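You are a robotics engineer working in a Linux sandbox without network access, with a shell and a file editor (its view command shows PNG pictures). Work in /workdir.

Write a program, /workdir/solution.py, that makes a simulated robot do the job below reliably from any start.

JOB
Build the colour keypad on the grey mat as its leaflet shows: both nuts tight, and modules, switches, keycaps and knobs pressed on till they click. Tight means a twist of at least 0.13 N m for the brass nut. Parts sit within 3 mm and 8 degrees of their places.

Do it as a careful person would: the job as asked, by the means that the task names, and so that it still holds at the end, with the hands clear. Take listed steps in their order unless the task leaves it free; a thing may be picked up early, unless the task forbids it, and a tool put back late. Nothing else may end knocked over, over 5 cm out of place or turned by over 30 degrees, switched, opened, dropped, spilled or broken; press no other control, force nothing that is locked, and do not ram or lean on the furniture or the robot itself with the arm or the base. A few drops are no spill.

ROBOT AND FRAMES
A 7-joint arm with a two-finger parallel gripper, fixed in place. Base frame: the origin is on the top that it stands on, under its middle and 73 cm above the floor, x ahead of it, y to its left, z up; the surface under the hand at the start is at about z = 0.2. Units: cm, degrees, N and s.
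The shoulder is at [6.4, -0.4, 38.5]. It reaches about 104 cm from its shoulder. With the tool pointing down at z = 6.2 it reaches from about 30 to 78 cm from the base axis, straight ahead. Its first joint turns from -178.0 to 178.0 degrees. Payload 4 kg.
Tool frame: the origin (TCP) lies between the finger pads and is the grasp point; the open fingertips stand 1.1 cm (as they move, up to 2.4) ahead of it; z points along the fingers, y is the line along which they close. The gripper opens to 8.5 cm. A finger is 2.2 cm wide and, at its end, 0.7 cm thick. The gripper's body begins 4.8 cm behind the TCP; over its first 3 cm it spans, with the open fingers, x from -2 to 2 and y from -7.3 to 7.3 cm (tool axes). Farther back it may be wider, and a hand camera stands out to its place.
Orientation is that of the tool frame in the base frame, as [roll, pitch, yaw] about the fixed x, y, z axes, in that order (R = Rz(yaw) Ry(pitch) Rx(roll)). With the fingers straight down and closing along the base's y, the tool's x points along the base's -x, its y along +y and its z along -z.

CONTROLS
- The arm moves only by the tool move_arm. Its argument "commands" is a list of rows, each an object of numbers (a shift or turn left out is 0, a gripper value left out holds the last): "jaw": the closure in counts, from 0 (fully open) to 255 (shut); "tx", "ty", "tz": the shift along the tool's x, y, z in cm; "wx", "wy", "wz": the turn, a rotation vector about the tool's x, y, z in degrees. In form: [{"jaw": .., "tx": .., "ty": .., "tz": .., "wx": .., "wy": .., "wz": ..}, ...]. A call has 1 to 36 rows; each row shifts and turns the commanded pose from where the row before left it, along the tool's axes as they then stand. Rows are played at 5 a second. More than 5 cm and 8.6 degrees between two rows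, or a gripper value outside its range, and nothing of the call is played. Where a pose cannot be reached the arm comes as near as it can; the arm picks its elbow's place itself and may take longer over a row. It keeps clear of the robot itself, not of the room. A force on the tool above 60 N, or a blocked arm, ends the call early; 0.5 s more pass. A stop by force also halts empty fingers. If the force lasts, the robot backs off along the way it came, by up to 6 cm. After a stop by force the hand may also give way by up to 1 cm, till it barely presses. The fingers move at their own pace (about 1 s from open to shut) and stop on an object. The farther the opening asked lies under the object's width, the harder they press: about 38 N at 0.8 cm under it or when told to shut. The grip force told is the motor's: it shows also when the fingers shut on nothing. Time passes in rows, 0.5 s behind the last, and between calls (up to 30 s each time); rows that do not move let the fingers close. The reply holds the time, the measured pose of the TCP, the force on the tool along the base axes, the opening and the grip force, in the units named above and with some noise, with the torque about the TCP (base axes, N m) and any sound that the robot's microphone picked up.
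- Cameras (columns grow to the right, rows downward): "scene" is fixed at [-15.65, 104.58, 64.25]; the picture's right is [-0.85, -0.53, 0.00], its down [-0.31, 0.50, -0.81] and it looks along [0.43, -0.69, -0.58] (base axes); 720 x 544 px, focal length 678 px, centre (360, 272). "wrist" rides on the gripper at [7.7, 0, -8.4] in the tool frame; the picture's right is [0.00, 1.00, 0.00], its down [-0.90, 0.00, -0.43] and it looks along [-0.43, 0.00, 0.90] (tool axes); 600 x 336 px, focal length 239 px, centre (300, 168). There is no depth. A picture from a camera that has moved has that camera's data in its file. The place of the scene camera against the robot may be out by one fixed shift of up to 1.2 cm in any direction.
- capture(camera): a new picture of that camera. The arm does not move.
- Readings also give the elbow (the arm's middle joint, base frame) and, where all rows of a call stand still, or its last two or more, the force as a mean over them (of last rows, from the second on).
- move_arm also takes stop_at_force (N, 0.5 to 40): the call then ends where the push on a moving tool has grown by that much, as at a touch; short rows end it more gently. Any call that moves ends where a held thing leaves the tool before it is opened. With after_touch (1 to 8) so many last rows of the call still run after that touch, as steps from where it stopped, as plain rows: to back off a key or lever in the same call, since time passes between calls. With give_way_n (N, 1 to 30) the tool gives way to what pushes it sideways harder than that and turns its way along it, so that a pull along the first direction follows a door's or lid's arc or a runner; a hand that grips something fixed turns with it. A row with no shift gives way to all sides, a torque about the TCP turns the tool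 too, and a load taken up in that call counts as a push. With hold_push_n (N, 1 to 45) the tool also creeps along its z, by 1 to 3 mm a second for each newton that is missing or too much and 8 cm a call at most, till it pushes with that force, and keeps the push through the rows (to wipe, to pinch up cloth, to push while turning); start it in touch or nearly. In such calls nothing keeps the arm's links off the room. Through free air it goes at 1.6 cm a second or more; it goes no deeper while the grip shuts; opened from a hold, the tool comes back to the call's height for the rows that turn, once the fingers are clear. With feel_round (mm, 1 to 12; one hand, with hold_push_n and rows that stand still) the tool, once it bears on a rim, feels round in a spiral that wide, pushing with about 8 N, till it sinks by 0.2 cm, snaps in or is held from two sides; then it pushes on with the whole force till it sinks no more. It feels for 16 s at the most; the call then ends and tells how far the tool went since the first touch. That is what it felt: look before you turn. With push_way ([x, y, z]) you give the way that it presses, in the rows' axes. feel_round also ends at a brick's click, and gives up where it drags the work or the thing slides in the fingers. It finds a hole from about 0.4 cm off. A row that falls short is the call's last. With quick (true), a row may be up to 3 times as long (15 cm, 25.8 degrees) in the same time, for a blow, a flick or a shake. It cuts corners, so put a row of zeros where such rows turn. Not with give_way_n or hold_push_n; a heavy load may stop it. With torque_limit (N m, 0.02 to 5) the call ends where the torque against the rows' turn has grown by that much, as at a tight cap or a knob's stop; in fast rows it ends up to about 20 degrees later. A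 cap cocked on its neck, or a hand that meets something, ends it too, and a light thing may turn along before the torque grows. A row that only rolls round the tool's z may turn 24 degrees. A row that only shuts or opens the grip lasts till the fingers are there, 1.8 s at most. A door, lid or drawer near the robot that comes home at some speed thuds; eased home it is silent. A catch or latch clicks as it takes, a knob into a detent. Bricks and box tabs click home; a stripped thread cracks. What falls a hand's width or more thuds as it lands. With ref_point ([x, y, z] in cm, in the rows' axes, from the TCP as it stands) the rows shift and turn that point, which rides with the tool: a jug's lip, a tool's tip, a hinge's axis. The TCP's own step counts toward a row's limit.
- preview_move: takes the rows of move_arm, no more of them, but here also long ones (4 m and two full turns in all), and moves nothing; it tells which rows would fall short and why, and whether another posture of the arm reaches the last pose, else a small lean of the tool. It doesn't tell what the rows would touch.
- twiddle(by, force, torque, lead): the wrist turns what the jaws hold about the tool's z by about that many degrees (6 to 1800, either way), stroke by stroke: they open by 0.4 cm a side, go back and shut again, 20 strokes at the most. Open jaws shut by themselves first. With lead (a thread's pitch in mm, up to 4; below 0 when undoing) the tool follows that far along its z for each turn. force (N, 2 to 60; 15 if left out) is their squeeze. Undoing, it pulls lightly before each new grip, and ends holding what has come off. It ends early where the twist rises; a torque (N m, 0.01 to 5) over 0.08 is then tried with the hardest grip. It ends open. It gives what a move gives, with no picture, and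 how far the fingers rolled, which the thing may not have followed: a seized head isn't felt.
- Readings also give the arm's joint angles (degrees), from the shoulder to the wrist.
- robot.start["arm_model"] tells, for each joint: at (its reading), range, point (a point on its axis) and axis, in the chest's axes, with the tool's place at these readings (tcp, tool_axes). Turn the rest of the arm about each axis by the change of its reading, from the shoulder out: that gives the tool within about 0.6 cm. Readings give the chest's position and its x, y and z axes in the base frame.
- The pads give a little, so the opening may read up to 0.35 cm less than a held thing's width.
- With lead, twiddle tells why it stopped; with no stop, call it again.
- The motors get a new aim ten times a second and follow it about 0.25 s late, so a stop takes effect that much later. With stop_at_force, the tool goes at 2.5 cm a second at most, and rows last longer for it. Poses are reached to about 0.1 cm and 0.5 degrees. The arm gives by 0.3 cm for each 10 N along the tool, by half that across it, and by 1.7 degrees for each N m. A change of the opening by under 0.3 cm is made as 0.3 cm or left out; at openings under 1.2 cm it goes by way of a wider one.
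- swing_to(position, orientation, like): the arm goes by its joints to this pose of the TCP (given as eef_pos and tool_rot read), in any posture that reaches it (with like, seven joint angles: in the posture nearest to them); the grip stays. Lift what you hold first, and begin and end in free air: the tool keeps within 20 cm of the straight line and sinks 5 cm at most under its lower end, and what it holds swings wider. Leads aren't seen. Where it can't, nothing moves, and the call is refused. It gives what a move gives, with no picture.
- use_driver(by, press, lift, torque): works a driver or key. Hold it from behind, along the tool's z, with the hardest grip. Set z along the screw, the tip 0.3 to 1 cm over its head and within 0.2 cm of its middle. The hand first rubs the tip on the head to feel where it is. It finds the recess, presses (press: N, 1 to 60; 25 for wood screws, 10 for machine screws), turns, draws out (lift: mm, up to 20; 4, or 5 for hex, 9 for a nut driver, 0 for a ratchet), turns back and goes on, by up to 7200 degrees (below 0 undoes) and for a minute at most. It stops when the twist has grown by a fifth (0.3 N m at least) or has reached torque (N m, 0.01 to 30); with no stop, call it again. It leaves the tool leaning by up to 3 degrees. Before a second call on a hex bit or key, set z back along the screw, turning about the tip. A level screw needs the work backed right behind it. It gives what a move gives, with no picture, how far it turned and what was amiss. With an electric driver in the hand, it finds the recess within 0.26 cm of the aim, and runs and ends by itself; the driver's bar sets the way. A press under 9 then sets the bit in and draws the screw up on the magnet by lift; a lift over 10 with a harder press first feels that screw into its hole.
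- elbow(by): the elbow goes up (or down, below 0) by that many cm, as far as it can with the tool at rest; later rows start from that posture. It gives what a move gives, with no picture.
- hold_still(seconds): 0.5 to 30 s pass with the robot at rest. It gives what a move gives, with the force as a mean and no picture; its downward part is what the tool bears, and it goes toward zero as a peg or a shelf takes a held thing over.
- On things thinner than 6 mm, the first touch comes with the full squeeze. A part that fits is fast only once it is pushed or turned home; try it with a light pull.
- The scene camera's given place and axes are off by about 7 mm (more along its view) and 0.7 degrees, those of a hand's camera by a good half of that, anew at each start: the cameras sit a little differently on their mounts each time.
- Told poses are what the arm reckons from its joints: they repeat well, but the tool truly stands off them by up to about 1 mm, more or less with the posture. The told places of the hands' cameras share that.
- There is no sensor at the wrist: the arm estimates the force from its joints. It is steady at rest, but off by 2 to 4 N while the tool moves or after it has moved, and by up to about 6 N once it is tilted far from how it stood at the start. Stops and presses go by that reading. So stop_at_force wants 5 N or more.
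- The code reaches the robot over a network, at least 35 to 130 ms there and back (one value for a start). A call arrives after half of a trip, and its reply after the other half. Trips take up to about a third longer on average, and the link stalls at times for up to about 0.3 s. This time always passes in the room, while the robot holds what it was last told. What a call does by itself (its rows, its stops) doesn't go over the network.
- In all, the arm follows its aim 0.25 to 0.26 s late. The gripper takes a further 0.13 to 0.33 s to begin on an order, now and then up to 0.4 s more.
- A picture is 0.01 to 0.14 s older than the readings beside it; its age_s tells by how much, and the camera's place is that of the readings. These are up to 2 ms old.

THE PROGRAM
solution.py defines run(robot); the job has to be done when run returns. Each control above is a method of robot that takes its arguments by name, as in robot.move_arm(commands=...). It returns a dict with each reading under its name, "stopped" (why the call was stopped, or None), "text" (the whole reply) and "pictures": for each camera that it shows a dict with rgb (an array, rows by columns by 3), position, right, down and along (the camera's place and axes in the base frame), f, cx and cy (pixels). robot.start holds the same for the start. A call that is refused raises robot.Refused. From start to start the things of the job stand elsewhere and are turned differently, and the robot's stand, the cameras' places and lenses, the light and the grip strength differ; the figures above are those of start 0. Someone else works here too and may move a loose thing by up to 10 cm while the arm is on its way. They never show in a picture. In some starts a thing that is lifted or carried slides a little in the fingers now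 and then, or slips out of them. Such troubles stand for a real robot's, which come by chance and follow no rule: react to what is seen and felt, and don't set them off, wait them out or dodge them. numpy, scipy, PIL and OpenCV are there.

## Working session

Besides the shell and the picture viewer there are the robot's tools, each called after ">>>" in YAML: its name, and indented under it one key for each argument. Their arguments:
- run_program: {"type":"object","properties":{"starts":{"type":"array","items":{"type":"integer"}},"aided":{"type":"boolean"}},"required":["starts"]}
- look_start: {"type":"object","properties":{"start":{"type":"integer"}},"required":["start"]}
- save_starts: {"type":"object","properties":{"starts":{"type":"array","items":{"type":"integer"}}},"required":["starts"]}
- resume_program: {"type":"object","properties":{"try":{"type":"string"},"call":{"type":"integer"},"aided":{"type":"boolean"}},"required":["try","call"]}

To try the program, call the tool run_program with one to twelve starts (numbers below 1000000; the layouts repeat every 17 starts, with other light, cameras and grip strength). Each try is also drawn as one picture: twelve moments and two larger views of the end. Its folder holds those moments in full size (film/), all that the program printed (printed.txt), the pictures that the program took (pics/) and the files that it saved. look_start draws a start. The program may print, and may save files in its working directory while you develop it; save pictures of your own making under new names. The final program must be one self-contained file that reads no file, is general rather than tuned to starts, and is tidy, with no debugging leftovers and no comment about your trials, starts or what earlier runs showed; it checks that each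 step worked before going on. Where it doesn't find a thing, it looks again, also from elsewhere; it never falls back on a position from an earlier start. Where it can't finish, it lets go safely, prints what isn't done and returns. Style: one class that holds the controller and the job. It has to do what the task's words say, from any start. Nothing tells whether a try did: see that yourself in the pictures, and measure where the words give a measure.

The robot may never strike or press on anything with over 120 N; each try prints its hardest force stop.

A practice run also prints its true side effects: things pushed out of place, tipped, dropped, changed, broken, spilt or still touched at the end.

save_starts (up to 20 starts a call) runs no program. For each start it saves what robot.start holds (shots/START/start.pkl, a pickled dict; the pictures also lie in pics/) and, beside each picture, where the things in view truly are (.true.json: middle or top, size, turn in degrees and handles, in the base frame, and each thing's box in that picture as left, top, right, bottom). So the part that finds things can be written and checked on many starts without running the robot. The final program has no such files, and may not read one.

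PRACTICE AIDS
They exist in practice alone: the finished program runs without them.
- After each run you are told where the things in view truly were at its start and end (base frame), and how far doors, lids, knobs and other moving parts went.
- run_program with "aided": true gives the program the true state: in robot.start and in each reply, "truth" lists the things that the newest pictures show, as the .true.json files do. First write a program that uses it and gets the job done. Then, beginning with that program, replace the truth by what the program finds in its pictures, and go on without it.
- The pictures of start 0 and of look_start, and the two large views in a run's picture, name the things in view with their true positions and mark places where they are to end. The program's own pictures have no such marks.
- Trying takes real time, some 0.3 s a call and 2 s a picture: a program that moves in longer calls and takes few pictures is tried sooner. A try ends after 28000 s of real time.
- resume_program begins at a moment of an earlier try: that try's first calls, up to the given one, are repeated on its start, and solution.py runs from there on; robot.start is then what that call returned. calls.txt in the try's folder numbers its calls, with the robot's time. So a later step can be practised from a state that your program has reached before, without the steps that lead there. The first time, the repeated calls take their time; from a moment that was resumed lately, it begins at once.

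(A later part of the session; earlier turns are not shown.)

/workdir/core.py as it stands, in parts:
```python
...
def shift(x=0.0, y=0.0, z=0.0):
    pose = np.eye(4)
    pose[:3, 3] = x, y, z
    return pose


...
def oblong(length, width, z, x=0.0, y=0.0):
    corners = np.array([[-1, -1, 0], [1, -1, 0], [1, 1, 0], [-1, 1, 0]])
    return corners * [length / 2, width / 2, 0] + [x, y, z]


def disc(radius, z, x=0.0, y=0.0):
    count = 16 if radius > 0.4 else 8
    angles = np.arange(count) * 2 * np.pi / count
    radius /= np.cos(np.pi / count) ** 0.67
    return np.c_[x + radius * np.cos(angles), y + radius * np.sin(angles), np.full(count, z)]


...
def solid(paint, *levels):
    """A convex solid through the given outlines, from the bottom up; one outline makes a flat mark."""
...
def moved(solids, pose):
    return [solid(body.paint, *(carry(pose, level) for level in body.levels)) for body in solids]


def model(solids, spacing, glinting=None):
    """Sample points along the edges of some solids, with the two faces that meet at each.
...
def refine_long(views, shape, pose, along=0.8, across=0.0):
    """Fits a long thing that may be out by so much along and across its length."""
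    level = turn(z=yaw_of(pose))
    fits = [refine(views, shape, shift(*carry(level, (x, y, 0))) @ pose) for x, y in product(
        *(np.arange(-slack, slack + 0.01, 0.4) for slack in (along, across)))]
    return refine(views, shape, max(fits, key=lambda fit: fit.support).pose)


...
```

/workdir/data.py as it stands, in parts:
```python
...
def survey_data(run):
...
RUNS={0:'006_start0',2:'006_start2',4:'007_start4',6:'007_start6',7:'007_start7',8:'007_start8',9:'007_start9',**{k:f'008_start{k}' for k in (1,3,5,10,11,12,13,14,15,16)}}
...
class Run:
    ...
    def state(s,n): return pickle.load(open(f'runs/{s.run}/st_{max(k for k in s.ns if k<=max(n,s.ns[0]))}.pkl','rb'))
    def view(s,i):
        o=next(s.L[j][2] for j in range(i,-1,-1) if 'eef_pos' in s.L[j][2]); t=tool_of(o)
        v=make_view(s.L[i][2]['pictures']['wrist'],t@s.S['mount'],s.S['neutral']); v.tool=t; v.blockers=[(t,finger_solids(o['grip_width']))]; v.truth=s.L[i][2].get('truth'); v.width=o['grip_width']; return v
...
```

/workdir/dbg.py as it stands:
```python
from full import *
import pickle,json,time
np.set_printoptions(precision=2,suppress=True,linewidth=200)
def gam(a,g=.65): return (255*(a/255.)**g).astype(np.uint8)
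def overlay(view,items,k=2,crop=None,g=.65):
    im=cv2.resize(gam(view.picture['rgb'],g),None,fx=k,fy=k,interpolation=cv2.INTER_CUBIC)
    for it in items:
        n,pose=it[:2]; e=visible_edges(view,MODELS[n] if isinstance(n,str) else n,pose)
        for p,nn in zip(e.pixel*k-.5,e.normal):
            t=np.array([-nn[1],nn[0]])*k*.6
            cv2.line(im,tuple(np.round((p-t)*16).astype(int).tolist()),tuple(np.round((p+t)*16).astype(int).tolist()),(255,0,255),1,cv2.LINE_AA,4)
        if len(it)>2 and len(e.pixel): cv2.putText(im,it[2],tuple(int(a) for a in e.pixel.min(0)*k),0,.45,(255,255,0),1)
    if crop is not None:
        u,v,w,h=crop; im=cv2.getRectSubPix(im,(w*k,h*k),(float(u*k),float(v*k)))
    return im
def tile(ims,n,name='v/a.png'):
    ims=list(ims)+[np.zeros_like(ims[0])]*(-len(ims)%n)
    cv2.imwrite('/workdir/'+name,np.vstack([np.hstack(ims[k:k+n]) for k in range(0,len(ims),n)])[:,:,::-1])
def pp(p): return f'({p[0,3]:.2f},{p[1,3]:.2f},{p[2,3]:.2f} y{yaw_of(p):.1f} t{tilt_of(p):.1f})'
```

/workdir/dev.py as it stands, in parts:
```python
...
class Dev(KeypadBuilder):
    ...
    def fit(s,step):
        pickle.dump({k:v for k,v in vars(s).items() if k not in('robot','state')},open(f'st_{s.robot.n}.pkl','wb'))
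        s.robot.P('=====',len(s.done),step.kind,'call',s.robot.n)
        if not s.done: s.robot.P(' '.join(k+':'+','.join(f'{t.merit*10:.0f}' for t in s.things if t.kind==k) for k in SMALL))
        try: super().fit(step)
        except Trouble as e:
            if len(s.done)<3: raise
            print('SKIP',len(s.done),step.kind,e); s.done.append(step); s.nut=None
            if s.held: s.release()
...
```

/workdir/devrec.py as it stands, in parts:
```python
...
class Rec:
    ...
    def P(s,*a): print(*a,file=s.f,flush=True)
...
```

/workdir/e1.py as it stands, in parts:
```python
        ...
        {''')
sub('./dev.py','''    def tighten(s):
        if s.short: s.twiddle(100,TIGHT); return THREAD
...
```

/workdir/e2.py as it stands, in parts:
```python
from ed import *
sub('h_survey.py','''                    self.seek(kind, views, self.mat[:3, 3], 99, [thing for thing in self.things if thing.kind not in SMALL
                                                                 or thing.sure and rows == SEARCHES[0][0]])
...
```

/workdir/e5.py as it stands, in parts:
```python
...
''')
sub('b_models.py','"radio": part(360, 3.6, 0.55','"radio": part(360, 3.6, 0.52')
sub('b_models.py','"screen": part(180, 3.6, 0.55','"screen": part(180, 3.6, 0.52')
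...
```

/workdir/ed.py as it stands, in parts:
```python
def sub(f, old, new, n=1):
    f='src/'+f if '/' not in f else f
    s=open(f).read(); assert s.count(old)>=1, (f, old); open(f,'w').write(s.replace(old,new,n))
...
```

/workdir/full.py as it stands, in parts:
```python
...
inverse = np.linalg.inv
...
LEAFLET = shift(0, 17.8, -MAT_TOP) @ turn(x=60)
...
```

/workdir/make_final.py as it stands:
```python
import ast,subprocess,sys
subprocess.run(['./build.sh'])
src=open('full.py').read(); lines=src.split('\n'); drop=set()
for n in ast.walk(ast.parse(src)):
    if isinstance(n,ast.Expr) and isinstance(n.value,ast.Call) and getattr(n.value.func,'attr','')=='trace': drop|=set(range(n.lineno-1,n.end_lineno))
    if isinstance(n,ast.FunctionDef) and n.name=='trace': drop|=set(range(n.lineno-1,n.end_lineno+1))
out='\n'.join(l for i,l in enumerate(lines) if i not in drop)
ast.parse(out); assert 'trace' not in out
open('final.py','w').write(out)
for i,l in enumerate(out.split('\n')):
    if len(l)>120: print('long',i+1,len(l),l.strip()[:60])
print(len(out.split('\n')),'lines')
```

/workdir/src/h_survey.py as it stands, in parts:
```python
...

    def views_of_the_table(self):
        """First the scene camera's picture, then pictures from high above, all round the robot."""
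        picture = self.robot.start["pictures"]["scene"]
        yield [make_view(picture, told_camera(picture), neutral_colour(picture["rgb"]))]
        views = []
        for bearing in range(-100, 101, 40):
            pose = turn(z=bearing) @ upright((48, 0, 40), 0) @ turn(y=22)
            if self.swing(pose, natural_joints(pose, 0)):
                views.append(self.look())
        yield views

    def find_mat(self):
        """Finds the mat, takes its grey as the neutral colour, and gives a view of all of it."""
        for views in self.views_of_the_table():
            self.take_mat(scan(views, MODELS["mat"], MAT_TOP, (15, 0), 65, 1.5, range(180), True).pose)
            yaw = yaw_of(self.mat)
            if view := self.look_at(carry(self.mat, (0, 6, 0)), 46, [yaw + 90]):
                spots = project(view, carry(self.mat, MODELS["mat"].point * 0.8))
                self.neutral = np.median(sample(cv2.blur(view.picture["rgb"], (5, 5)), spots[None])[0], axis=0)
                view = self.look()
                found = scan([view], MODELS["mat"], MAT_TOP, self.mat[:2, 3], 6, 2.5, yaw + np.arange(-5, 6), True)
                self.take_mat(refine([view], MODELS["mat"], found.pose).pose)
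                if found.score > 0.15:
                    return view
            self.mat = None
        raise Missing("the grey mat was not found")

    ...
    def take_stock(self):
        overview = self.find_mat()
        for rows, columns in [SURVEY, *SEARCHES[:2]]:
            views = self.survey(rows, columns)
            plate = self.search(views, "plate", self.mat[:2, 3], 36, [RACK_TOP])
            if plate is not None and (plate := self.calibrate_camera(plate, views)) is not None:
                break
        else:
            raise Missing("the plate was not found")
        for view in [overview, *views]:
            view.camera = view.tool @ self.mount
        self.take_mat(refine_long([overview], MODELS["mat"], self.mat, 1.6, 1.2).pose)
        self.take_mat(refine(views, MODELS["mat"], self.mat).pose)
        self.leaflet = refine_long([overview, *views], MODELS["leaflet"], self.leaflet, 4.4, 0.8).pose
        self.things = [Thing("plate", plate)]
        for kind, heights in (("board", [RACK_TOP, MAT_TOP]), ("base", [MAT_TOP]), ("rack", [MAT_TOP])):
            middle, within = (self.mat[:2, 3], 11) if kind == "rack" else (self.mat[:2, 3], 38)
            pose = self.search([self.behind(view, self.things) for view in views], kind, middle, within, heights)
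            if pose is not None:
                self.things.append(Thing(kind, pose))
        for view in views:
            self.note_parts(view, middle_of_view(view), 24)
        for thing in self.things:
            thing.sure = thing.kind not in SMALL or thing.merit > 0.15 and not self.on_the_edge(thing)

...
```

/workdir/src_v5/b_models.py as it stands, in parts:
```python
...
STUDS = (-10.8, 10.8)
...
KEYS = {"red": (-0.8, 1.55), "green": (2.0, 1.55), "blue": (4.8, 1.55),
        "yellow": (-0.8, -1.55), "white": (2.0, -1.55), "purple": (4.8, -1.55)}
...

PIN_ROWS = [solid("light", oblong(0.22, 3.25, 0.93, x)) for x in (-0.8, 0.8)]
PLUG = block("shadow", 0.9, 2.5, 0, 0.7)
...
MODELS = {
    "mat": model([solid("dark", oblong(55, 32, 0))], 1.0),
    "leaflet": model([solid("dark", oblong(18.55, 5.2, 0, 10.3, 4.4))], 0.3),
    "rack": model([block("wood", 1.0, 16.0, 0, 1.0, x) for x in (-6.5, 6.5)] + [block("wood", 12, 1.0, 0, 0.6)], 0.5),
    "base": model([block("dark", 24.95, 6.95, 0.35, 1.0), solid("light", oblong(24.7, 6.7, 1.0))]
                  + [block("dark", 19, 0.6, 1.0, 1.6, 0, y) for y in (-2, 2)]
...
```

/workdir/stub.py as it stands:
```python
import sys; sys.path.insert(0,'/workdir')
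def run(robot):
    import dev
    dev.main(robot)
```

View /workdir/v/a.png

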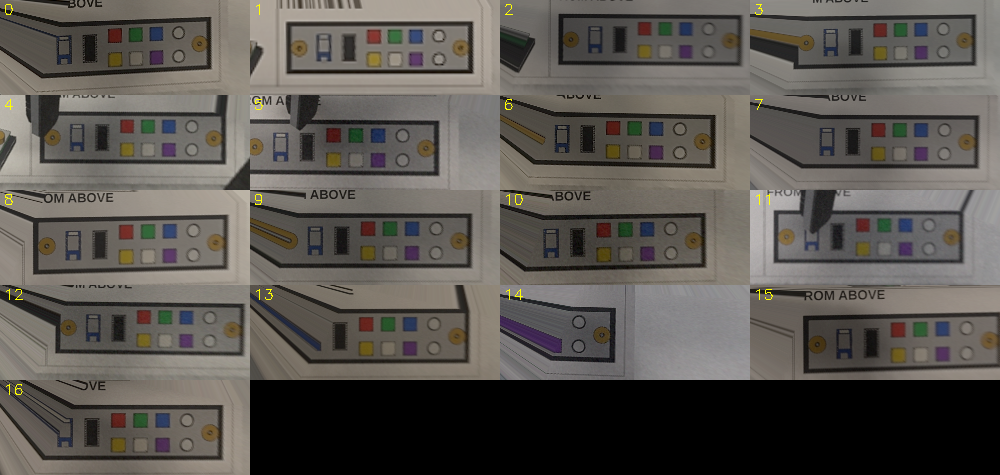

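```bash
cd /workdir && cat > t19.py <<'E'
from data import *
for k in range(17):
    S=survey_data(RUNS[k]); L=S['mat']@LEAFLET; V=S['V'][:11]; o=[]
    for al in (4.4,12):
        t=time.time(); f=refine_long(V,MODELS['leaflet'],L,al,0.8); d=inverse(L)@f.pose
        o.append(f'{f.support:.2f} {d[:3,3].round(1)} {time.time()-t:.1f}s')
    print(k,len(S['V']),o)
E
OMP_NUM_THREADS=1 python3 t19.py
```

```text
0 18 ['0.38 [-0.  -0.2  0.3] 2.1s', '0.38 [-0.  -0.2  0.3] 6.1s']
1 18 ['0.66 [ 0.6 -0.   0.1] 3.2s', '0.66 [ 0.6 -0.   0.1] 8.6s']
2 18 ['0.29 [ 3.4 -0.3  0.5] 1.9s', '0.29 [ 3.4 -0.3  0.5] 5.6s']
3 18 ['0.88 [ 1.2  0.1 -0.3] 2.8s', '0.88 [ 1.2  0.1 -0.3] 7.5s']
4 18 ['0.26 [ 0.3 -0.4  0.6] 1.6s', '0.36 [-6.3  0.4 -0.6] 5.0s']
5 18 ['0.71 [-3.8 -0.4  0.6] 2.8s', '0.71 [-3.8 -0.4  0.6] 7.6s']
6 18 ['0.34 [-1.5 -0.4  0.6] 2.8s', '0.36 [-5.1  0.4 -0.7] 7.4s']
7 18 ['0.43 [ 2.  0. -0.] 1.9s', '0.43 [ 2.  0. -0.] 5.4s']
8 18 ['0.36 [-0.7 -0.3  0.6] 2.2s', '0.23 [-7.3  0.3 -0.5] 6.3s']
9 18 ['0.29 [-4.2 -0.1  0.2] 2.5s', '0.28 [11.7 -0.1  0.2] 6.6s']
10 18 ['0.50 [-2.1 -0.3  0.5] 2.9s', '0.50 [-2.1 -0.3  0.5] 7.7s']
11 18 ['0.75 [-0.6 -0.1  0.2] 2.7s', '0.75 [-0.6 -0.1  0.2] 7.3s']
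12 18 ['0.53 [ 2.5  0.2 -0.4] 2.9s', '0.53 [ 2.5  0.2 -0.4] 7.5s']
13 18 ['0.53 [-0.7 -0.1  0.2] 2.7s', '0.53 [-0.7 -0.1  0.2] 7.2s']
14 18 ['0.24 [-2.9  0.3 -0.5] 2.7s', '0.58 [-12.    0.1  -0.2] 7.1s']
15 18 ['0.63 [ 1.8 -0.5  0.8] 2.7s', '0.63 [ 1.8 -0.5  0.8] 7.4s']
16 18 ['0.55 [-0.7 -0.1  0.3] 2.8s', '0.55 [-0.7 -0.1  0.3] 7.4s']
```

```bash
cd /workdir && cat > t19.py <<'E'
from data import *
M=model(moved([solid("dark", oblong(25,7,0))]+[solid(c,oblong(1.8,1.8,0,*at)) for c,at in KEYS.items() if c!='white']+[solid("brass",disc(1.05,0,x)) for x in STUDS],shift(10.3,4.4)@np.diag([.742,.742,1,1])),0.3)
M2=model(M.solids[1:],.3)
for k in range(17):
    S=survey_data(RUNS[k]); L=S['mat']@LEAFLET; V=S['V'][:11]; o=[]
    for m in (M,M2):
        t=time.time(); f=refine_long(V,m,L,14,0.8); d=inverse(L)@f.pose
        o.append(f'{f.support:.2f} {d[:3,3].round(1)} {time.time()-t:.1f}s')
    print(k,len(S['V']),o,flush=True)
E
OMP_NUM_THREADS=1 python3 t19.py
```

```text
0 18 ['0.38 [-0.  -0.2  0.3] 7.6s', '0.25 [-6.4 -0.3  0.4] 4.4s']
1 18 ['0.64 [ 0.6 -0.   0.1] 10.8s', '0.58 [ 0.7 -0.1  0.1] 8.1s']
2 18 ['0.23 [-2.5 -0.   0.1] 6.7s', '0.12 [-8.2  0.1 -0.2] 4.0s']
3 18 ['0.87 [ 1.2  0.1 -0.3] 9.2s', '0.84 [ 1.2  0.1 -0.3] 7.1s']
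4 18 ['0.15 [-4.6  0.2 -0.3] 6.3s', '0.25 [-7.2  0.2 -0.4] 3.5s']
5 18 ['0.68 [-3.8 -0.4  0.6] 9.4s', '0.64 [-3.7 -0.3  0.6] 7.3s']
6 18 ['0.34 [-4.2  0.4 -0.7] 8.8s', '0.65 [-0.6  0.1 -0.2] 5.3s']
7 18 ['0.42 [ 2.  0. -0.] 6.7s', '0.22 [-11.1   0.5  -0.9] 3.7s']
8 18 ['0.15 [-7.6  0.4 -0.7] 7.3s', '0.72 [-13.7  -0.1   0.1] 4.6s']
9 18 ['0.23 [11.7 -0.1  0.2] 7.7s', '0.62 [-0.4 -0.2  0.3] 4.8s']
10 18 ['0.54 [-2.1 -0.3  0.5] 9.4s', '0.55 [-2.1 -0.3  0.5] 7.2s']
11 18 ['0.71 [-0.6 -0.1  0.2] 9.0s', '0.68 [-0.6 -0.1  0.2] 6.6s']
12 18 ['0.55 [ 2.5  0.2 -0.4] 9.5s', '0.79 [ 2.5  0.3 -0.5] 7.4s']
13 18 ['0.57 [-0.7 -0.1  0.2] 8.9s', '0.77 [-0.7 -0.1  0.2] 7.0s']
14 18 ['0.50 [-11.    0.1  -0.2] 9.1s', '0.57 [-10.9   0.1  -0.2] 6.1s']
15 18 ['0.57 [ 1.8 -0.5  0.8] 10.0s', '0.53 [ 1.8 -0.5  0.8] 7.6s']
16 18 ['0.58 [-0.7 -0.1  0.3] 9.8s', '0.58 [-0.6 -0.1  0.2] 7.2s']
```

```bash
cd /workdir && cat > t19.py <<'E'
from data import *
import glob
M=model(moved([solid("dark", oblong(25,7,0))]+[solid(c,oblong(1.8,1.8,0,*at)) for c,at in KEYS.items() if c!='white']+[solid("brass",disc(1.05,0,x)) for x in STUDS],shift(10.3,4.4)@np.diag([.742,.742,1,1])),0.3)
for f in sorted(glob.glob('runs/02[67]*/log.txt'))+['runs/025_start31/log.txt']:
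    run=f.split('/')[1]; k=int(run.split('start')[1])%17
    R=Run(run); S=R.state(0); caps=[i for i in range(30) if R.L[i][0]=='capture']; V=[R.view(i) for i in caps[1:2]]
    L=S['mat']@LEAFLET; o=[(inverse(L)@S['leaflet'])[:3,3].round(1)]
    for VV in (V,[R.view(i) for i in caps[1:11]]):
        t=time.time(); f=refine_long(VV,M,L,14,0.8); d=inverse(L)@f.pose
        o.append(f'{f.support:.2f} {d[:3,3].round(1)} {time.time()-t:.1f}s')
    print(run,k,*o,sep=' | ',flush=True)
E
OMP_NUM_THREADS=1 python3 t19.py
```

```text
026_start34 | 0 | [-0.6 -0.2  0.3] | 0.87 [-0.6 -0.2  0.4] 2.0s | 0.77 [-0.6 -0.2  0.3] 9.0s
026_start35 | 1 | [ 1.1 -0.   0. ] | 0.89 [ 1.1  0.  -0. ] 1.7s | 0.76 [ 1.1 -0.   0. ] 8.9s
026_start36 | 2 | [ 3.4  0.3 -0.6] | 0.89 [ 3.4  0.3 -0.5] 1.8s | 0.85 [ 3.4  0.3 -0.5] 9.0s
026_start39 | 5 | [-3.1 -0.3  0.6] | 0.91 [-3.  -0.3  0.5] 2.0s | 0.63 [-3.  -0.3  0.6] 9.1s
026_start47 | 13 | [-0.1 -0.1  0.3] | 0.92 [-0.1 -0.2  0.3] 2.0s | 0.85 [-0.1 -0.2  0.3] 8.7s
026_start48 | 14 | [ 2.  -0.1  0.1] | 0.85 [-10.1   0.1  -0.2] 1.7s | 0.77 [-10.1   0.1  -0.2] 8.6s
027_start37 | 3 | [ 1.8  0.1 -0.2] | 0.87 [ 1.9  0.2 -0.4] 1.7s | 0.61 [ 1.8  0.1 -0.2] 8.7s
027_start40 | 6 | [-0.3  0.2 -0.3] | 0.82 [-0.3  0.2 -0.3] 1.8s | 0.77 [-0.3  0.2 -0.3] 8.9s
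027_start42 | 8 | [-0.8 -0.3  0.5] | 0.90 [-0.8 -0.3  0.5] 2.0s | 0.68 [-0.8 -0.3  0.5] 9.0s
027_start43 | 9 | [-0.1 -0.1  0.2] | 0.85 [-0.1 -0.1  0.3] 2.0s | 0.62 [-0.  -0.1  0.2] 9.4s
027_start44 | 10 | [-1.6 -0.3  0.5] | 0.91 [-1.6 -0.3  0.5] 2.0s | 0.76 [-1.6 -0.3  0.5] 8.7s
027_start45 | 11 | [-0.1 -0.1  0.2] | 0.75 [-0.1 -0.2  0.4] 2.0s | 0.61 [-0.1 -0.1  0.2] 9.2s
027_start46 | 12 | [ 3.   0.2 -0.4] | 0.88 [ 3.1  0.3 -0.5] 1.6s | 0.63 [ 3.   0.2 -0.4] 9.0s
027_start52 | 1 | [ 1.1 -0.   0. ] | 0.88 [ 1.1 -0.   0.1] 2.0s | 0.81 [ 1.1 -0.   0. ] 8.9s
025_start31 | 14 | [ 1.9 -0.1  0.1] | 0.86 [-10.3   0.   -0.1] 1.9s | 0.72 [-10.3   0.1  -0.2] 9.0s
```

```bash
cd /workdir && cat > e3.py <<'E'
from ed import *
sub('b_models.py','''    "leaflet": model([solid("dark", oblong(18.55, 5.2, 0, 10.3, 4.4))], 0.3),
''','''    "leaflet": model(moved(TOP_VIEW, shift(10.3, 4.4) @ np.diag([0.742, 0.742, 1, 1])), 0.3),
''')
sub('b_models.py','''PIN_ROWS = ''','''# The finished keypad as the leaflet draws it from above.
TOP_VIEW = [solid("dark", oblong(25, 7, 0)), *(solid("brass", disc(1.05, 0, x)) for x in STUDS),
            *(solid(colour, oblong(1.8, 1.8, 0, *at)) for colour, at in KEYS.items() if colour != "white")]
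PIN_ROWS = ''')
sub('h_survey.py','''    def views_of_the_table(self):''','''    def note_leaflet(self, view):
        """Finds by its drawing of the keypad how far to the left or right the leaflet stands."""
        fit = refine_long([view], MODELS["leaflet"], self.leaflet, 16, 0.8)
        if fit.support > 0.4:
            self.leaflet = fit.pose

    def views_of_the_table(self):''')
sub('h_survey.py','''                if found.score > 0.15:
                    return view''','''                if found.score > 0.15:
                    self.note_leaflet(view)
                    return view''')
sub('h_survey.py','''        self.leaflet = refine_long([overview, *views], MODELS["leaflet"], self.leaflet, 4.4, 0.8).pose
''','''        self.note_leaflet(overview)
''')
sub('./dev.py',"if not s.done: s.robot.P(","if not s.done: s.robot.P('leaflet',(inverse(s.mat@LEAFLET)@s.leaflet)[:3,3].round(1),")
E
python3 e3.py && python3 make_final.py && cp stub.py solution.py
```

```text
1998 lines
```

>>> run_program:
  starts: [67,68,69,70,71,73,74,76,78,79,80,82]
  aided: true

```text
start 67: the program ran to its end; ended at 1183 s after 491 calls; force stops 0; side effects: none; picture: runs/031_start67/film.png
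truly, at the start (base frame, cm): keypad base middle [38.4, 8.1, 1.9], turned -133.0 degrees; keypad board middle [45.1, 0.6, 2.4], turned -135.0 degrees; switch plate middle [52.6, -6.0, 1.4], turned -135.0 degrees; brass nut middle [58.6, 17.7, 0.9], turned 42.0 degrees; brass nut middle [55.8, 21.0, 0.9], turned -147.0 degrees; radio module middle [59.3, 8.1, 0.9], turned 20.0 degrees; screen module middle [56.3, 12.3, 0.9], turned 126.0 degrees; key switch middle [67.1, 8.6, 1.1], turned 142.0 degrees; key switch middle [62.5, 11.4, 1.1], turned 97.0 degrees; key switch middle [53.3, 15.3, 1.1], turned -66.0 degrees; key switch middle [69.9, 13.5, 1.1], turned -170.0 degrees; key switch middle [71.6, 9.5, 1.1], turned -20.0 degrees; key switch middle [69.6, 5.5, 1.1], turned 110.0 degrees; red keycap middle [21.9, -12.0, 0.8], turned -109.0 degrees; green keycap middle [27.8, -10.8, 0.8], turned 161.0 degrees; blue keycap middle [34.6, -11.8, 0.8], turned 101.0 degrees
truly, at the end (base frame, cm): keypad base middle [42.8, 10.8, 1.9], turned -134.0 degrees; keypad board middle [42.8, 10.7, 2.9], turned -134.0 degrees; switch plate middle [42.8, 10.7, 2.5], turned -134.0 degrees; brass nut middle [50.3, 18.5, 3.4], turned 3.0 degrees; brass nut middle [35.3, 3.0, 3.4], turned -145.0 degrees; radio module middle [48.0, 16.1, 2.9], turned -134.0 degrees; screen module middle [45.6, 13.7, 2.9], turned -134.0 degrees; key switch middle [40.6, 6.2, 3.1], turned 136.0 degrees; key switch middle [42.5, 8.2, 3.1], turned 136.0 degrees; key switch middle [44.4, 10.2, 3.1], turned -44.0 degrees; key switch middle [38.3, 8.3, 3.1], turned -134.0 degrees; key switch middle [42.2, 12.4, 3.1], turned 46.0 degrees; key switch middle [40.3, 10.4, 3.1], turned 136.0 degrees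; red keycap middle [44.4, 10.2, 4.1], turned -44.0 degrees; green keycap middle [42.5, 8.2, 4.1], turned -134.0 degrees; blue keycap middle [40.6, 6.2, 4.1], turned 136.0 degrees
done 21 slips []

start 68: the program ran to its end; ended at 1325 s after 591 calls; force stops 0; side effects: none; picture: runs/031_start68/film.png
truly, at the start (base frame, cm): keypad base middle [22.8, 43.5, 1.9], turned -86.0 degrees; keypad board middle [32.1, 43.0, 2.4], turned -90.0 degrees; switch plate middle [41.4, 43.0, 1.4], turned -90.0 degrees; brass nut middle [33.7, 58.4, 0.9], turned -5.0 degrees; brass nut middle [15.2, 56.5, 0.9], turned -28.0 degrees; radio module middle [32.6, 71.2, 0.8], turned -76.0 degrees; screen module middle [18.3, 68.9, 0.9], turned -59.0 degrees; key switch middle [29.8, 66.0, 1.1], turned -73.0 degrees; key switch middle [23.8, 59.8, 1.1], turned 129.0 degrees; key switch middle [36.3, 63.1, 1.1], turned 24.0 degrees; key switch middle [28.8, 60.0, 1.1], turned 24.0 degrees; key switch middle [43.1, 65.5, 1.1], turned -143.0 degrees; key switch middle [25.7, 64.1, 1.1], turned 80.0 degrees; red keycap middle [40.2, 20.3, 0.8], turned 18.0 degrees; green keycap middle [36.8, 25.2, 0.8], turned -101.0 degrees; blue keycap middle [16.5, 20.0, 0.8], turned -89.0 degrees
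truly, at the end (base frame, cm): keypad base middle [22.7, 43.5, 1.9], turned -87.0 degrees; keypad board middle [22.7, 43.5, 2.9], turned -86.0 degrees; switch plate middle [22.7, 43.4, 2.5], turned -86.0 degrees; brass nut middle [22.1, 54.3, 3.4], turned -51.0 degrees; brass nut middle [23.4, 32.7, 3.4], turned -33.0 degrees; radio module middle [22.2, 50.9, 2.9], turned -86.0 degrees; screen module middle [22.4, 47.5, 2.9], turned -86.0 degrees; key switch middle [24.5, 38.7, 3.1], turned -86.0 degrees; key switch middle [21.1, 44.1, 3.1], turned -176.0 degrees; key switch middle [24.2, 44.3, 3.1], turned 94.0 degrees; key switch middle [24.4, 41.5, 3.1], turned 4.0 degrees; key switch middle [21.3, 41.3, 3.1], turned 94.0 degrees; red keycap middle [24.2, 44.3, 4.1], turned 94.0 degrees; green keycap middle [24.4, 41.5, 4.1], turned -87.0 degrees; blue keycap middle [24.5, 38.7, 4.1], turned 4.0 degrees; yellow keycap middle [21.1, 44.1, 4.1], turned 94.0 degrees
done 21 slips ['board', 'switch']

start 69: the program ran to its end; ended at 1347 s after 581 calls; force stops 0; side effects: none; picture: runs/031_start69/film.png
truly, at the start (base frame, cm): keypad base middle [21.1, -47.0, 1.9], turned -90.0 degrees; keypad board middle [34.7, -52.6, 2.4], turned -87.0 degrees; switch plate middle [41.4, -47.0, 1.4], turned -90.0 degrees; brass nut middle [26.9, -26.0, 0.9], turned -35.0 degrees; brass nut middle [30.5, -32.1, 0.9], turned 99.0 degrees; radio module middle [40.4, -26.0, 0.9], turned 146.0 degrees; screen module middle [34.9, -22.1, 0.9], turned -37.0 degrees; key switch middle [25.5, -31.7, 1.1], turned 2.0 degrees; key switch middle [27.6, -36.8, 1.1], turned -152.0 degrees; key switch middle [35.5, -35.1, 1.1], turned 33.0 degrees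; key switch middle [42.3, -19.6, 1.1], turned 126.0 degrees; key switch middle [42.0, -31.3, 1.1], turned 5.0 degrees; key switch middle [14.6, -38.9, 1.0], turned 177.0 degrees; red keycap middle [42.9, -69.8, 0.8], turned 175.0 degrees; green keycap middle [32.4, -68.6, 0.8], turned -147.0 degrees; blue keycap middle [42.9, -63.2, 0.8], turned -59.0 degrees
truly, at the end (base frame, cm): keypad base middle [21.1, -47.0, 1.9], turned -90.0 degrees; keypad board middle [21.1, -47.1, 2.9], turned -90.0 degrees; switch plate middle [21.1, -47.1, 2.5], turned -90.0 degrees; brass nut middle [21.2, -57.8, 3.4], turned -110.0 degrees; brass nut middle [21.0, -36.2, 3.4], turned 11.0 degrees; radio module middle [21.1, -39.6, 2.9], turned -90.0 degrees; screen module middle [21.1, -43.0, 2.9], turned -89.0 degrees; key switch middle [19.5, -46.3, 3.1], turned 0.0 degrees; key switch middle [22.7, -51.8, 3.1], turned -180.0 degrees; key switch middle [22.6, -46.2, 3.1], turned 0.0 degrees; key switch middle [19.6, -49.1, 3.1], turned 90.0 degrees; key switch middle [22.7, -49.0, 3.1], turned 0.0 degrees; key switch middle [19.6, -51.9, 3.1], turned -180.0 degrees; red keycap middle [22.6, -46.2, 4.1], turned -180.0 degrees; green keycap middle [22.7, -49.0, 4.1], turned -180.0 degrees; blue keycap middle [22.7, -51.8, 4.1], turned -90.0 degrees
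done 21 slips []

start 70: the program ran to its end; ended at 1296 s after 556 calls; force stops 0; side effects: none; picture: runs/031_start70/film.png
truly, at the start (base frame, cm): keypad base middle [35.5, 19.1, 1.8], turned 98.0 degrees; keypad board middle [34.9, -11.8, 1.4], turned -116.0 degrees; switch plate middle [57.9, 5.6, 1.4], turned -135.0 degrees; brass nut middle [36.7, 37.9, 0.7], turned -88.0 degrees; brass nut middle [59.3, 18.5, 0.9], turned 146.0 degrees; radio module middle [57.3, 25.7, 0.9], turned -38.0 degrees; screen module middle [48.4, 28.4, 0.9], turned -84.0 degrees; key switch middle [67.0, 18.7, 1.1], turned 37.0 degrees; key switch middle [49.5, 12.1, 1.1], turned 167.0 degrees; key switch middle [58.7, 34.5, 1.1], turned 67.0 degrees; key switch middle [72.6, 19.1, 1.1], turned 83.0 degrees; key switch middle [52.0, 22.4, 1.1], turned -74.0 degrees; key switch middle [81.1, 15.6, 0.9], turned 49.0 degrees; red keycap middle [29.7, 5.7, 0.8], turned -38.0 degrees; green keycap middle [42.1, 4.4, 0.8], turned -12.0 degrees; blue keycap middle [19.4, 5.7, 0.7], turned 5.0 degrees
truly, at the end (base frame, cm): keypad base middle [40.8, 20.0, 1.9], turned 45.0 degrees; keypad board middle [40.8, 20.0, 2.9], turned -135.0 degrees; switch plate middle [40.8, 20.1, 2.5], turned -135.0 degrees; brass nut middle [33.2, 12.4, 3.4], turned -127.0 degrees; brass nut middle [48.4, 27.7, 3.4], turned 138.0 degrees; radio module middle [46.1, 25.4, 2.9], turned -135.0 degrees; screen module middle [43.7, 22.9, 2.9], turned -135.0 degrees; key switch middle [38.5, 15.6, 3.1], turned 45.0 degrees; key switch middle [42.5, 19.5, 3.1], turned -134.0 degrees; key switch middle [38.3, 19.7, 3.1], turned 45.0 degrees; key switch middle [40.3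, 21.7, 3.1], turned 136.0 degrees; key switch middle [40.5, 17.5, 3.1], turned -45.0 degrees; key switch middle [36.3, 17.7, 3.1], turned 45.0 degrees; red keycap middle [42.5, 19.5, 4.1], turned -44.0 degrees; green keycap middle [40.5, 17.5, 4.1], turned 46.0 degrees; blue keycap middle [38.5, 15.6, 4.1], turned 45.0 degrees
done 21 slips []

start 71: the program ran to its end; ended at 1287 s after 540 calls; force stops 0; side effects: none; picture: runs/031_start71/film.png
truly, at the start (base frame, cm): keypad base middle [10.0, 44.3, 1.8], turned 24.0 degrees; keypad board middle [27.1, 43.0, 2.4], turned -90.0 degrees; switch plate middle [35.3, 42.3, 1.4], turned -91.0 degrees; brass nut middle [27.3, 59.7, 0.9], turned 82.0 degrees; brass nut middle [34.1, 68.7, 0.9], turned 135.0 degrees; radio module middle [21.7, 61.4, 0.9], turned -2.0 degrees; screen module middle [19.1, 68.2, 0.9], turned -40.0 degrees; key switch middle [12.5, 66.7, 1.1], turned 66.0 degrees; key switch middle [21.6, 55.4, 1.1], turned -173.0 degrees; key switch middle [40.2, 63.9, 1.1], turned 165.0 degrees; key switch middle [9.7, 70.8, 1.0], turned 61.0 degrees; key switch middle [12.2, 57.8, 1.1], turned 139.0 degrees; key switch middle [17.7, 61.3, 1.1], turned 104.0 degrees; red keycap middle [40.7, 15.4, 0.8], turned 150.0 degrees; green keycap middle [14.6, 32.6, 0.8], turned -26.0 degrees; blue keycap middle [21.7, 20.9, 0.8], turned -118.0 degrees
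truly, at the end (base frame, cm): keypad base middle [14.6, 42.7, 1.9], turned 91.0 degrees; keypad board middle [14.5, 42.8, 2.9], turned -89.0 degrees; switch plate middle [14.5, 42.8, 2.5], turned -89.0 degrees; brass nut middle [14.5, 53.5, 3.4], turned 66.0 degrees; brass nut middle [14.7, 31.9, 3.4], turned 103.0 degrees; radio module middle [14.5, 50.3, 2.9], turned -90.0 degrees; screen module middle [14.5, 46.9, 2.9], turned -89.0 degrees; key switch middle [16.1, 43.6, 3.1], turned 91.0 degrees; key switch middle [13.0, 43.5, 3.1], turned -179.0 degrees; key switch middle [13.0, 40.7, 3.1], turned -179.0 degrees; key switch middle [13.1, 37.9, 3.1], turned 91.0 degrees; key switch middle [16.1, 40.8, 3.1], turned -179.0 degrees; key switch middle [16.2, 38.0, 3.1], turned 91.0 degrees; red keycap middle [16.1, 43.6, 4.1], turned -179.0 degrees; green keycap middle [16.1, 40.8, 4.1], turned 1.0 degrees; blue keycap middle [16.2, 38.0, 4.1], turned -89.0 degrees
done 21 slips []

start 73: the program ran to its end; ended at 1351 s after 524 calls; force stops 0; side effects: none; picture: runs/031_start73/film.png
truly, at the start (base frame, cm): keypad base middle [37.4, -22.8, 1.9], turned -175.0 degrees; keypad board middle [38.0, -32.1, 2.4], turned 180.0 degrees; switch plate middle [38.1, -41.9, 1.4], turned 178.0 degrees; brass nut middle [52.8, -28.7, 0.9], turned 97.0 degrees; brass nut middle [59.3, -40.8, 0.9], turned -60.0 degrees; radio module middle [53.9, -14.1, 0.8], turned -107.0 degrees; screen module middle [59.1, -21.2, 0.9], turned -24.0 degrees; key switch middle [59.1, -16.5, 1.1], turned 47.0 degrees; key switch middle [54.2, -33.9, 1.1], turned 90.0 degrees; key switch middle [65.2, -28.5, 1.1], turned -95.0 degrees; key switch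 middle [44.7, -15.5, 1.1], turned -89.0 degrees; key switch middle [61.9, -26.3, 1.1], turned 9.0 degrees; key switch middle [59.4, -32.7, 1.1], turned -12.0 degrees; red keycap middle [19.4, -37.8, 0.8], turned -81.0 degrees; green keycap middle [14.9, -44.2, 0.8], turned -11.0 degrees; blue keycap middle [17.8, -21.1, 0.8], turned -126.0 degrees
truly, at the end (base frame, cm): keypad base middle [37.4, -22.8, 1.9], turned -175.0 degrees; keypad board middle [37.3, -22.8, 2.9], turned -175.0 degrees; switch plate middle [37.3, -22.8, 2.5], turned -175.0 degrees; brass nut middle [48.1, -21.8, 3.4], turned 69.0 degrees; brass nut middle [26.6, -23.8, 3.4], turned -59.0 degrees; radio module middle [44.7, -22.1, 2.9], turned -175.0 degrees; screen module middle [41.4, -22.4, 2.9], turned 5.0 degrees; key switch middle [38.0, -21.2, 3.1], turned 95.0 degrees; key switch middle [32.7, -24.8, 3.1], turned 95.0 degrees; key switch middle [32.4, -21.7, 3.1], turned -85.0 degrees; key switch middle [35.2, -21.4, 3.1], turned -85.0 degrees; key switch middle [35.4, -24.5, 3.1], turned 5.0 degrees; key switch middle [38.2, -24.2, 3.1], turned 5.0 degrees; red keycap middle [38.2, -24.2, 4.1], turned 5.0 degrees; green keycap middle [35.4, -24.5, 4.1], turned 95.0 degrees; blue keycap middle [32.7, -24.8, 4.1], turned -85.0 degrees
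done 21 slips []

start 74: the program ran to its end; ended at 1141 s after 498 calls; force stops 0; side effects: none; picture: runs/031_start74/film.png
truly, at the start (base frame, cm): keypad base middle [45.5, 19.0, 1.9], turned 19.0 degrees; keypad board middle [56.0, 9.8, 2.4], turned -133.0 degrees; switch plate middle [59.7, 1.1, 1.4], turned -135.0 degrees; brass nut middle [71.5, 29.1, 0.8], turned -10.0 degrees; brass nut middle [61.3, 30.8, 0.9], turned -161.0 degrees; radio module middle [64.5, 24.7, 0.9], turned -171.0 degrees; screen module middle [60.3, 36.1, 0.9], turned 151.0 degrees; key switch middle [58.4, 28.0, 1.1], turned 42.0 degrees; key switch middle [55.3, 31.8, 1.1], turned 23.0 degrees; key switch middle [68.4, 13.0, 1.1], turned -150.0 degrees; key switch middle [80.3, 17.4, 1.1], turned 28.0 degrees; key switch middle [77.2, 19.4, 1.1], turned -122.0 degrees; key switch middle [75.6, 14.0, 1.1], turned 41.0 degrees; red keycap middle [34.3, -2.7, 0.8], turned -30.0 degrees; green keycap middle [45.1, -4.1, 0.8], turned 19.0 degrees; blue keycap middle [30.5, -4.8, 0.8], turned 170.0 degrees
truly, at the end (base frame, cm): keypad base middle [45.7, 17.9, 1.9], turned 45.0 degrees; keypad board middle [45.7, 17.9, 2.9], turned -135.0 degrees; switch plate middle [45.7, 17.9, 2.5], turned -135.0 degrees; brass nut middle [53.3, 25.6, 3.4], turned 117.0 degrees; brass nut middle [38.1, 10.2, 3.4], turned 180.0 degrees; radio module middle [51.0, 23.2, 2.9], turned -135.0 degrees; screen module middle [48.6, 20.9, 2.9], turned -135.0 degrees; key switch middle [47.4, 17.4, 3.1], turned -134.0 degrees; key switch middle [45.2, 19.6, 3.1], turned -135.0 degrees; red keycap middle [47.4, 17.4, 4.1], turned 46.0 degrees; green keycap middle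 [45.4, 15.4, 4.1], turned 45.0 degrees; blue keycap middle [43.5, 13.4, 4.1], turned -134.0 degrees; yellow keycap middle [45.2, 19.6, 4.1], turned -134.0 degrees; white keycap middle [43.2, 17.6, 4.1], turned 45.0 degrees; purple keycap middle [41.3, 15.6, 4.1], turned 45.0 degrees; black knob middle [39.1, 13.4, 3.8], turned 171.0 degrees
done 21 slips []

start 76: the program ran to its end; ended at 1178 s after 501 calls; force stops 0; side effects: none; picture: runs/031_start76/film.png
truly, at the start (base frame, cm): keypad base middle [17.4, -42.2, 1.9], turned 132.0 degrees; keypad board middle [11.1, -49.9, 2.4], turned 137.0 degrees; switch plate middle [7.3, -58.9, 1.4], turned 137.0 degrees; brass nut middle [23.0, -62.4, 0.9], turned 137.0 degrees; brass nut middle [36.2, -53.6, 0.9], turned -14.0 degrees; radio module middle [32.3, -64.3, 0.9], turned 79.0 degrees; screen module middle [26.9, -55.4, 0.9], turned 146.0 degrees; key switch middle [18.4, -72.8, 1.1], turned -156.0 degrees; key switch middle [18.0, -68.5, 1.1], turned 41.0 degrees; key switch middle [29.4, -60.6, 1.1], turned -93.0 degrees; key switch middle [24.6, -66.8, 1.1], turned 13.0 degrees; key switch middle [29.1, -68.5, 1.1], turned 169.0 degrees; key switch middle [24.9, -74.2, 1.1], turned 83.0 degrees; red keycap middle [-4.1, -23.9, 0.6], turned 120.0 degrees; green keycap middle [-8.5, -40.6, 0.8], turned 63.0 degrees; blue keycap middle [1.2, -38.9, 0.8], turned -41.0 degrees
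truly, at the end (base frame, cm): keypad base middle [17.4, -42.2, 1.9], turned 132.0 degrees; keypad board middle [17.4, -42.2, 2.9], turned 132.0 degrees; switch plate middle [17.4, -42.2, 2.5], turned 132.0 degrees; brass nut middle [24.6, -50.3, 3.4], turned 117.0 degrees; brass nut middle [10.2, -34.2, 3.4], turned -30.0 degrees; radio module middle [22.5, -47.8, 2.9], turned 132.0 degrees; screen module middle [20.2, -45.3, 2.9], turned 133.0 degrees; key switch middle [17.2, -39.7, 3.1], turned -138.0 degrees; key switch middle [13.0, -39.7, 3.1], turned 42.0 degrees; key switch middle [16.8, -43.8, 3.1], turned -48.0 degrees; key switch middle [14.9, -41.8, 3.1], turned 42.0 degrees; key switch middle [15.3, -37.6, 3.1], turned -138.0 degrees; key switch middle [19.1, -41.8, 3.1], turned 132.0 degrees; red keycap middle [16.8, -43.8, 4.1], turned -138.0 degrees; green keycap middle [14.9, -41.8, 4.1], turned 133.0 degrees; blue keycap middle [13.0, -39.7, 4.1], turned 42.0 degrees
done 21 slips []

start 78: the program ran to its end; ended at 1371 s after 612 calls; force stops 0; side effects: none; picture: runs/031_start78/film.png
truly, at the start (base frame, cm): keypad base middle [21.1, 43.0, 1.9], turned -90.0 degrees; keypad board middle [39.3, 18.1, 1.4], turned 102.0 degrees; switch plate middle [41.4, 43.0, 1.4], turned -90.0 degrees; brass nut middle [32.5, 44.7, 0.9], turned 122.0 degrees; brass nut middle [14.8, 65.6, 0.8], turned 49.0 degrees; radio module middle [20.3, 61.6, 0.9], turned 24.0 degrees; screen module middle [25.1, 61.4, 0.9], turned -26.0 degrees; key switch middle [35.4, 64.0, 1.1], turned 174.0 degrees; key switch middle [32.8, 59.4, 1.1], turned 64.0 degrees; key switch middle [21.5, 66.5, 1.1], turned 111.0 degrees; key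 switch middle [28.2, 68.2, 1.1], turned -37.0 degrees; key switch middle [38.3, 68.0, 1.1], turned -11.0 degrees; key switch middle [37.3, 57.7, 1.1], turned 79.0 degrees; red keycap middle [19.9, 16.8, 0.8], turned -136.0 degrees; green keycap middle [27.0, 47.6, 0.8], turned 93.0 degrees; blue keycap middle [33.1, 54.3, 0.8], turned 113.0 degrees
truly, at the end (base frame, cm): keypad base middle [21.1, 43.0, 1.9], turned -90.0 degrees; keypad board middle [21.0, 43.1, 2.9], turned -90.0 degrees; switch plate middle [21.0, 43.1, 2.5], turned -90.0 degrees; brass nut middle [21.0, 53.8, 3.4], turned 120.0 degrees; brass nut middle [21.1, 32.2, 3.4], turned 12.0 degrees; radio module middle [21.0, 50.5, 2.9], turned -90.0 degrees; screen module middle [21.0, 47.1, 2.9], turned -90.0 degrees; key switch middle [22.6, 41.1, 3.1], turned -179.0 degrees; key switch middle [22.6, 43.9, 3.1], turned 90.0 degrees; key switch middle [19.5, 38.3, 3.1], turned 90.0 degrees; key switch middle [19.5, 43.9, 3.1], turned 0.0 degrees; key switch middle [19.5, 41.1, 3.1], turned 0.0 degrees; key switch middle [22.6, 38.3, 3.1], turned 90.0 degrees; red keycap middle [22.6, 43.9, 4.1], turned 0.0 degrees; green keycap middle [22.6, 41.1, 4.1], turned -180.0 degrees; blue keycap middle [22.6, 38.3, 4.1], turned -180.0 degrees
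done 21 slips ['board', 'board', 'nut']

start 79: the program ran to its end; ended at 3015 s after 1205 calls; force stops 0; side effects: none; picture: runs/031_start79/film.png
truly, at the start (base frame, cm): keypad base middle [33.6, -14.8, 1.8], turned 39.0 degrees; keypad board middle [33.0, -32.1, 2.4], turned -180.0 degrees; switch plate middle [33.0, -41.4, 1.4], turned -180.0 degrees; brass nut middle [50.3, -14.7, 0.8], turned 51.0 degrees; brass nut middle [54.1, -35.6, 0.9], turned -7.0 degrees; radio module middle [57.8, -14.9, 0.9], turned -56.0 degrees; screen module middle [59.0, -33.0, 0.9], turned 59.0 degrees; key switch middle [52.3, -40.3, 1.1], turned -42.0 degrees; key switch middle [54.1, -31.7, 1.1], turned 42.0 degrees; key switch middle [47.3, -41.6, 1.1], turned 102.0 degrees; key switch middle [18.3, -33.8, 1.1], turned 14.0 degrees; key switch middle [50.0, -34.4, 1.1], turned -170.0 degrees; key switch middle [48.8, -24.2, 1.1], turned 114.0 degrees; red keycap middle [6.5, -26.9, 0.8], turned 162.0 degrees; green keycap middle [9.2, -22.1, 0.8], turned -31.0 degrees; blue keycap middle [9.2, -44.9, 0.8], turned 175.0 degrees
truly, at the end (base frame, cm): keypad base middle [37.0, -21.6, 1.9], turned 0.0 degrees; keypad board middle [37.0, -21.6, 2.9], turned -180.0 degrees; switch plate middle [37.0, -21.6, 2.5], turned -180.0 degrees; brass nut middle [26.2, -21.6, 3.4], turned 40.0 degrees; brass nut middle [47.8, -21.6, 3.4], turned -24.0 degrees; radio module middle [51.4, -17.6, 1.2], turned -17.0 degrees; screen module middle [41.2, -21.6, 3.0], turned -180.0 degrees; key switch middle [35.0, -23.2, 3.1], turned 90.0 degrees; key switch middle [35.0, -20.1, 3.1], turned 180.0 degrees; key switch middle [32.2, -20.1, 3.1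], turned 90.0 degrees; key switch middle [37.8, -23.2, 3.1], turned -90.0 degrees; key switch middle [32.2, -23.2, 3.1], turned -180.0 degrees; red keycap middle [37.8, -23.2, 4.1], turned -90.0 degrees; green keycap middle [35.0, -23.2, 4.1], turned 90.0 degrees; blue keycap middle [32.2, -23.2, 4.1], turned -90.0 degrees; yellow keycap middle [37.8, -20.1, 4.1], turned -180.0 degrees
SKIP 5 radio the radio was not found
done 21 slips ['radio', 'green']

start 80: the program ran to its end; ended at 1405 s after 559 calls; force stops 0; side effects: none; picture: runs/031_start80/film.png
truly, at the start (base frame, cm): keypad base middle [21.5, 37.1, 1.9], turned -92.0 degrees; keypad board middle [30.6, 39.3, 2.4], turned 89.0 degrees; switch plate middle [41.4, 38.0, 1.4], turned -90.0 degrees; brass nut middle [26.0, 59.4, 0.9], turned -117.0 degrees; brass nut middle [14.7, 40.8, 0.8], turned 4.0 degrees; radio module middle [21.7, 55.0, 0.9], turned 3.0 degrees; screen module middle [31.8, 59.9, 0.9], turned -96.0 degrees; key switch middle [41.6, 58.3, 1.1], turned 20.0 degrees; key switch middle [31.5, 54.8, 1.1], turned 60.0 degrees; key switch middle [43.5, 62.0, 1.1], turned -1.0 degrees; key switch middle [18.3, 54.1, 1.1], turned -97.0 degrees; key switch middle [18.2, 64.0, 1.1], turned 72.0 degrees; key switch middle [39.1, 62.6, 1.1], turned 135.0 degrees; red keycap middle [29.4, 15.5, 0.8], turned 111.0 degrees; green keycap middle [15.5, 11.3, 0.8], turned 49.0 degrees; blue keycap middle [42.2, 15.6, 0.8], turned -51.0 degrees
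truly, at the end (base frame, cm): keypad base middle [21.5, 37.1, 1.9], turned -92.0 degrees; keypad board middle [21.5, 37.0, 2.9], turned -92.0 degrees; switch plate middle [21.5, 37.0, 2.5], turned -92.0 degrees; brass nut middle [21.9, 47.9, 3.4], turned 155.0 degrees; brass nut middle [21.1, 26.3, 3.4], turned -26.0 degrees; radio module middle [21.7, 44.5, 2.9], turned -92.0 degrees; screen module middle [21.6, 41.1, 2.9], turned -92.0 degrees; red keycap middle [23.1, 37.7, 4.1], turned 178.0 degrees; green keycap middle [23.0, 35.0, 4.1], turned 88.0 degrees; blue keycap middle [22.9, 32.2, 4.1], turned -2.0 degrees; yellow keycap middle [20.0, 37.9, 4.1], turned 178.0 degrees; white keycap middle [19.9, 35.1, 4.1], turned 178.0 degrees; purple keycap middle [19.8, 32.3, 4.1], turned 88.0 degrees; black knob middle [19.6, 29.1, 3.8], turned 13.0 degrees; black knob middle [22.7, 29.0, 3.8], turned -93.0 degrees; keypad leaflet middle [58.7, 34.8, 13.3], turned -91.0 degrees
done 21 slips []

start 82: the program ran to its end; ended at 1318 s after 561 calls; force stops 1, the hardest at 67 N; side effects: none; picture: runs/031_start82/film.png
truly, at the start (base frame, cm): keypad base middle [14.7, 36.0, 1.8], turned 174.0 degrees; keypad board middle [32.1, 38.0, 2.4], turned -90.0 degrees; switch plate middle [40.1, 38.1, 1.4], turned -92.0 degrees; brass nut middle [29.8, 52.7, 0.9], turned -118.0 degrees; brass nut middle [23.1, 56.4, 0.9], turned -114.0 degrees; radio module middle [19.0, 51.0, 0.9], turned -166.0 degrees; screen module middle [29.8, 60.2, 0.9], turned 78.0 degrees; key switch middle [26.7, 48.2, 1.1], turned -74.0 degrees; key switch middle [23.9, 52.4, 1.1], turned 18.0 degrees; key switch middle [36.5, 53.0, 1.1], turned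 -148.0 degrees; key switch middle [20.9, 61.8, 1.1], turned -112.0 degrees; key switch middle [17.4, 55.8, 1.1], turned 75.0 degrees; key switch middle [29.0, 64.8, 1.1], turned 53.0 degrees; red keycap middle [36.3, 18.0, 0.8], turned -48.0 degrees; green keycap middle [19.2, 19.7, 0.8], turned 158.0 degrees; blue keycap middle [38.0, 22.8, 0.8], turned -1.0 degrees
truly, at the end (base frame, cm): keypad base middle [19.5, 36.9, 1.9], turned 90.0 degrees; keypad board middle [19.5, 36.9, 2.9], turned -90.0 degrees; switch plate middle [19.5, 36.9, 2.5], turned -91.0 degrees; brass nut middle [19.6, 47.7, 3.4], turned -145.0 degrees; brass nut middle [19.4, 26.1, 3.4], turned -128.0 degrees; radio module middle [19.5, 44.4, 2.9], turned -90.0 degrees; screen module middle [19.5, 41.0, 2.9], turned 89.0 degrees; key switch middle [21.0, 37.6, 3.1], turned 0.0 degrees; key switch middle [17.9, 37.7, 3.1], turned -91.0 degrees; red keycap middle [21.0, 37.6, 4.1], turned -1.0 degrees; green keycap middle [21.0, 34.8, 4.1], turned 179.0 degrees; blue keycap middle [21.0, 32.0, 4.1], turned 89.0 degrees; yellow keycap middle [17.9, 37.7, 4.1], turned 89.0 degrees; white keycap middle [17.9, 34.9, 4.1], turned 0.0 degrees; purple keycap middle [17.9, 32.1, 4.1], turned 179.0 degrees; black knob middle [17.9, 29.0, 3.8], turned -71.0 degrees
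done 21 slips []
```

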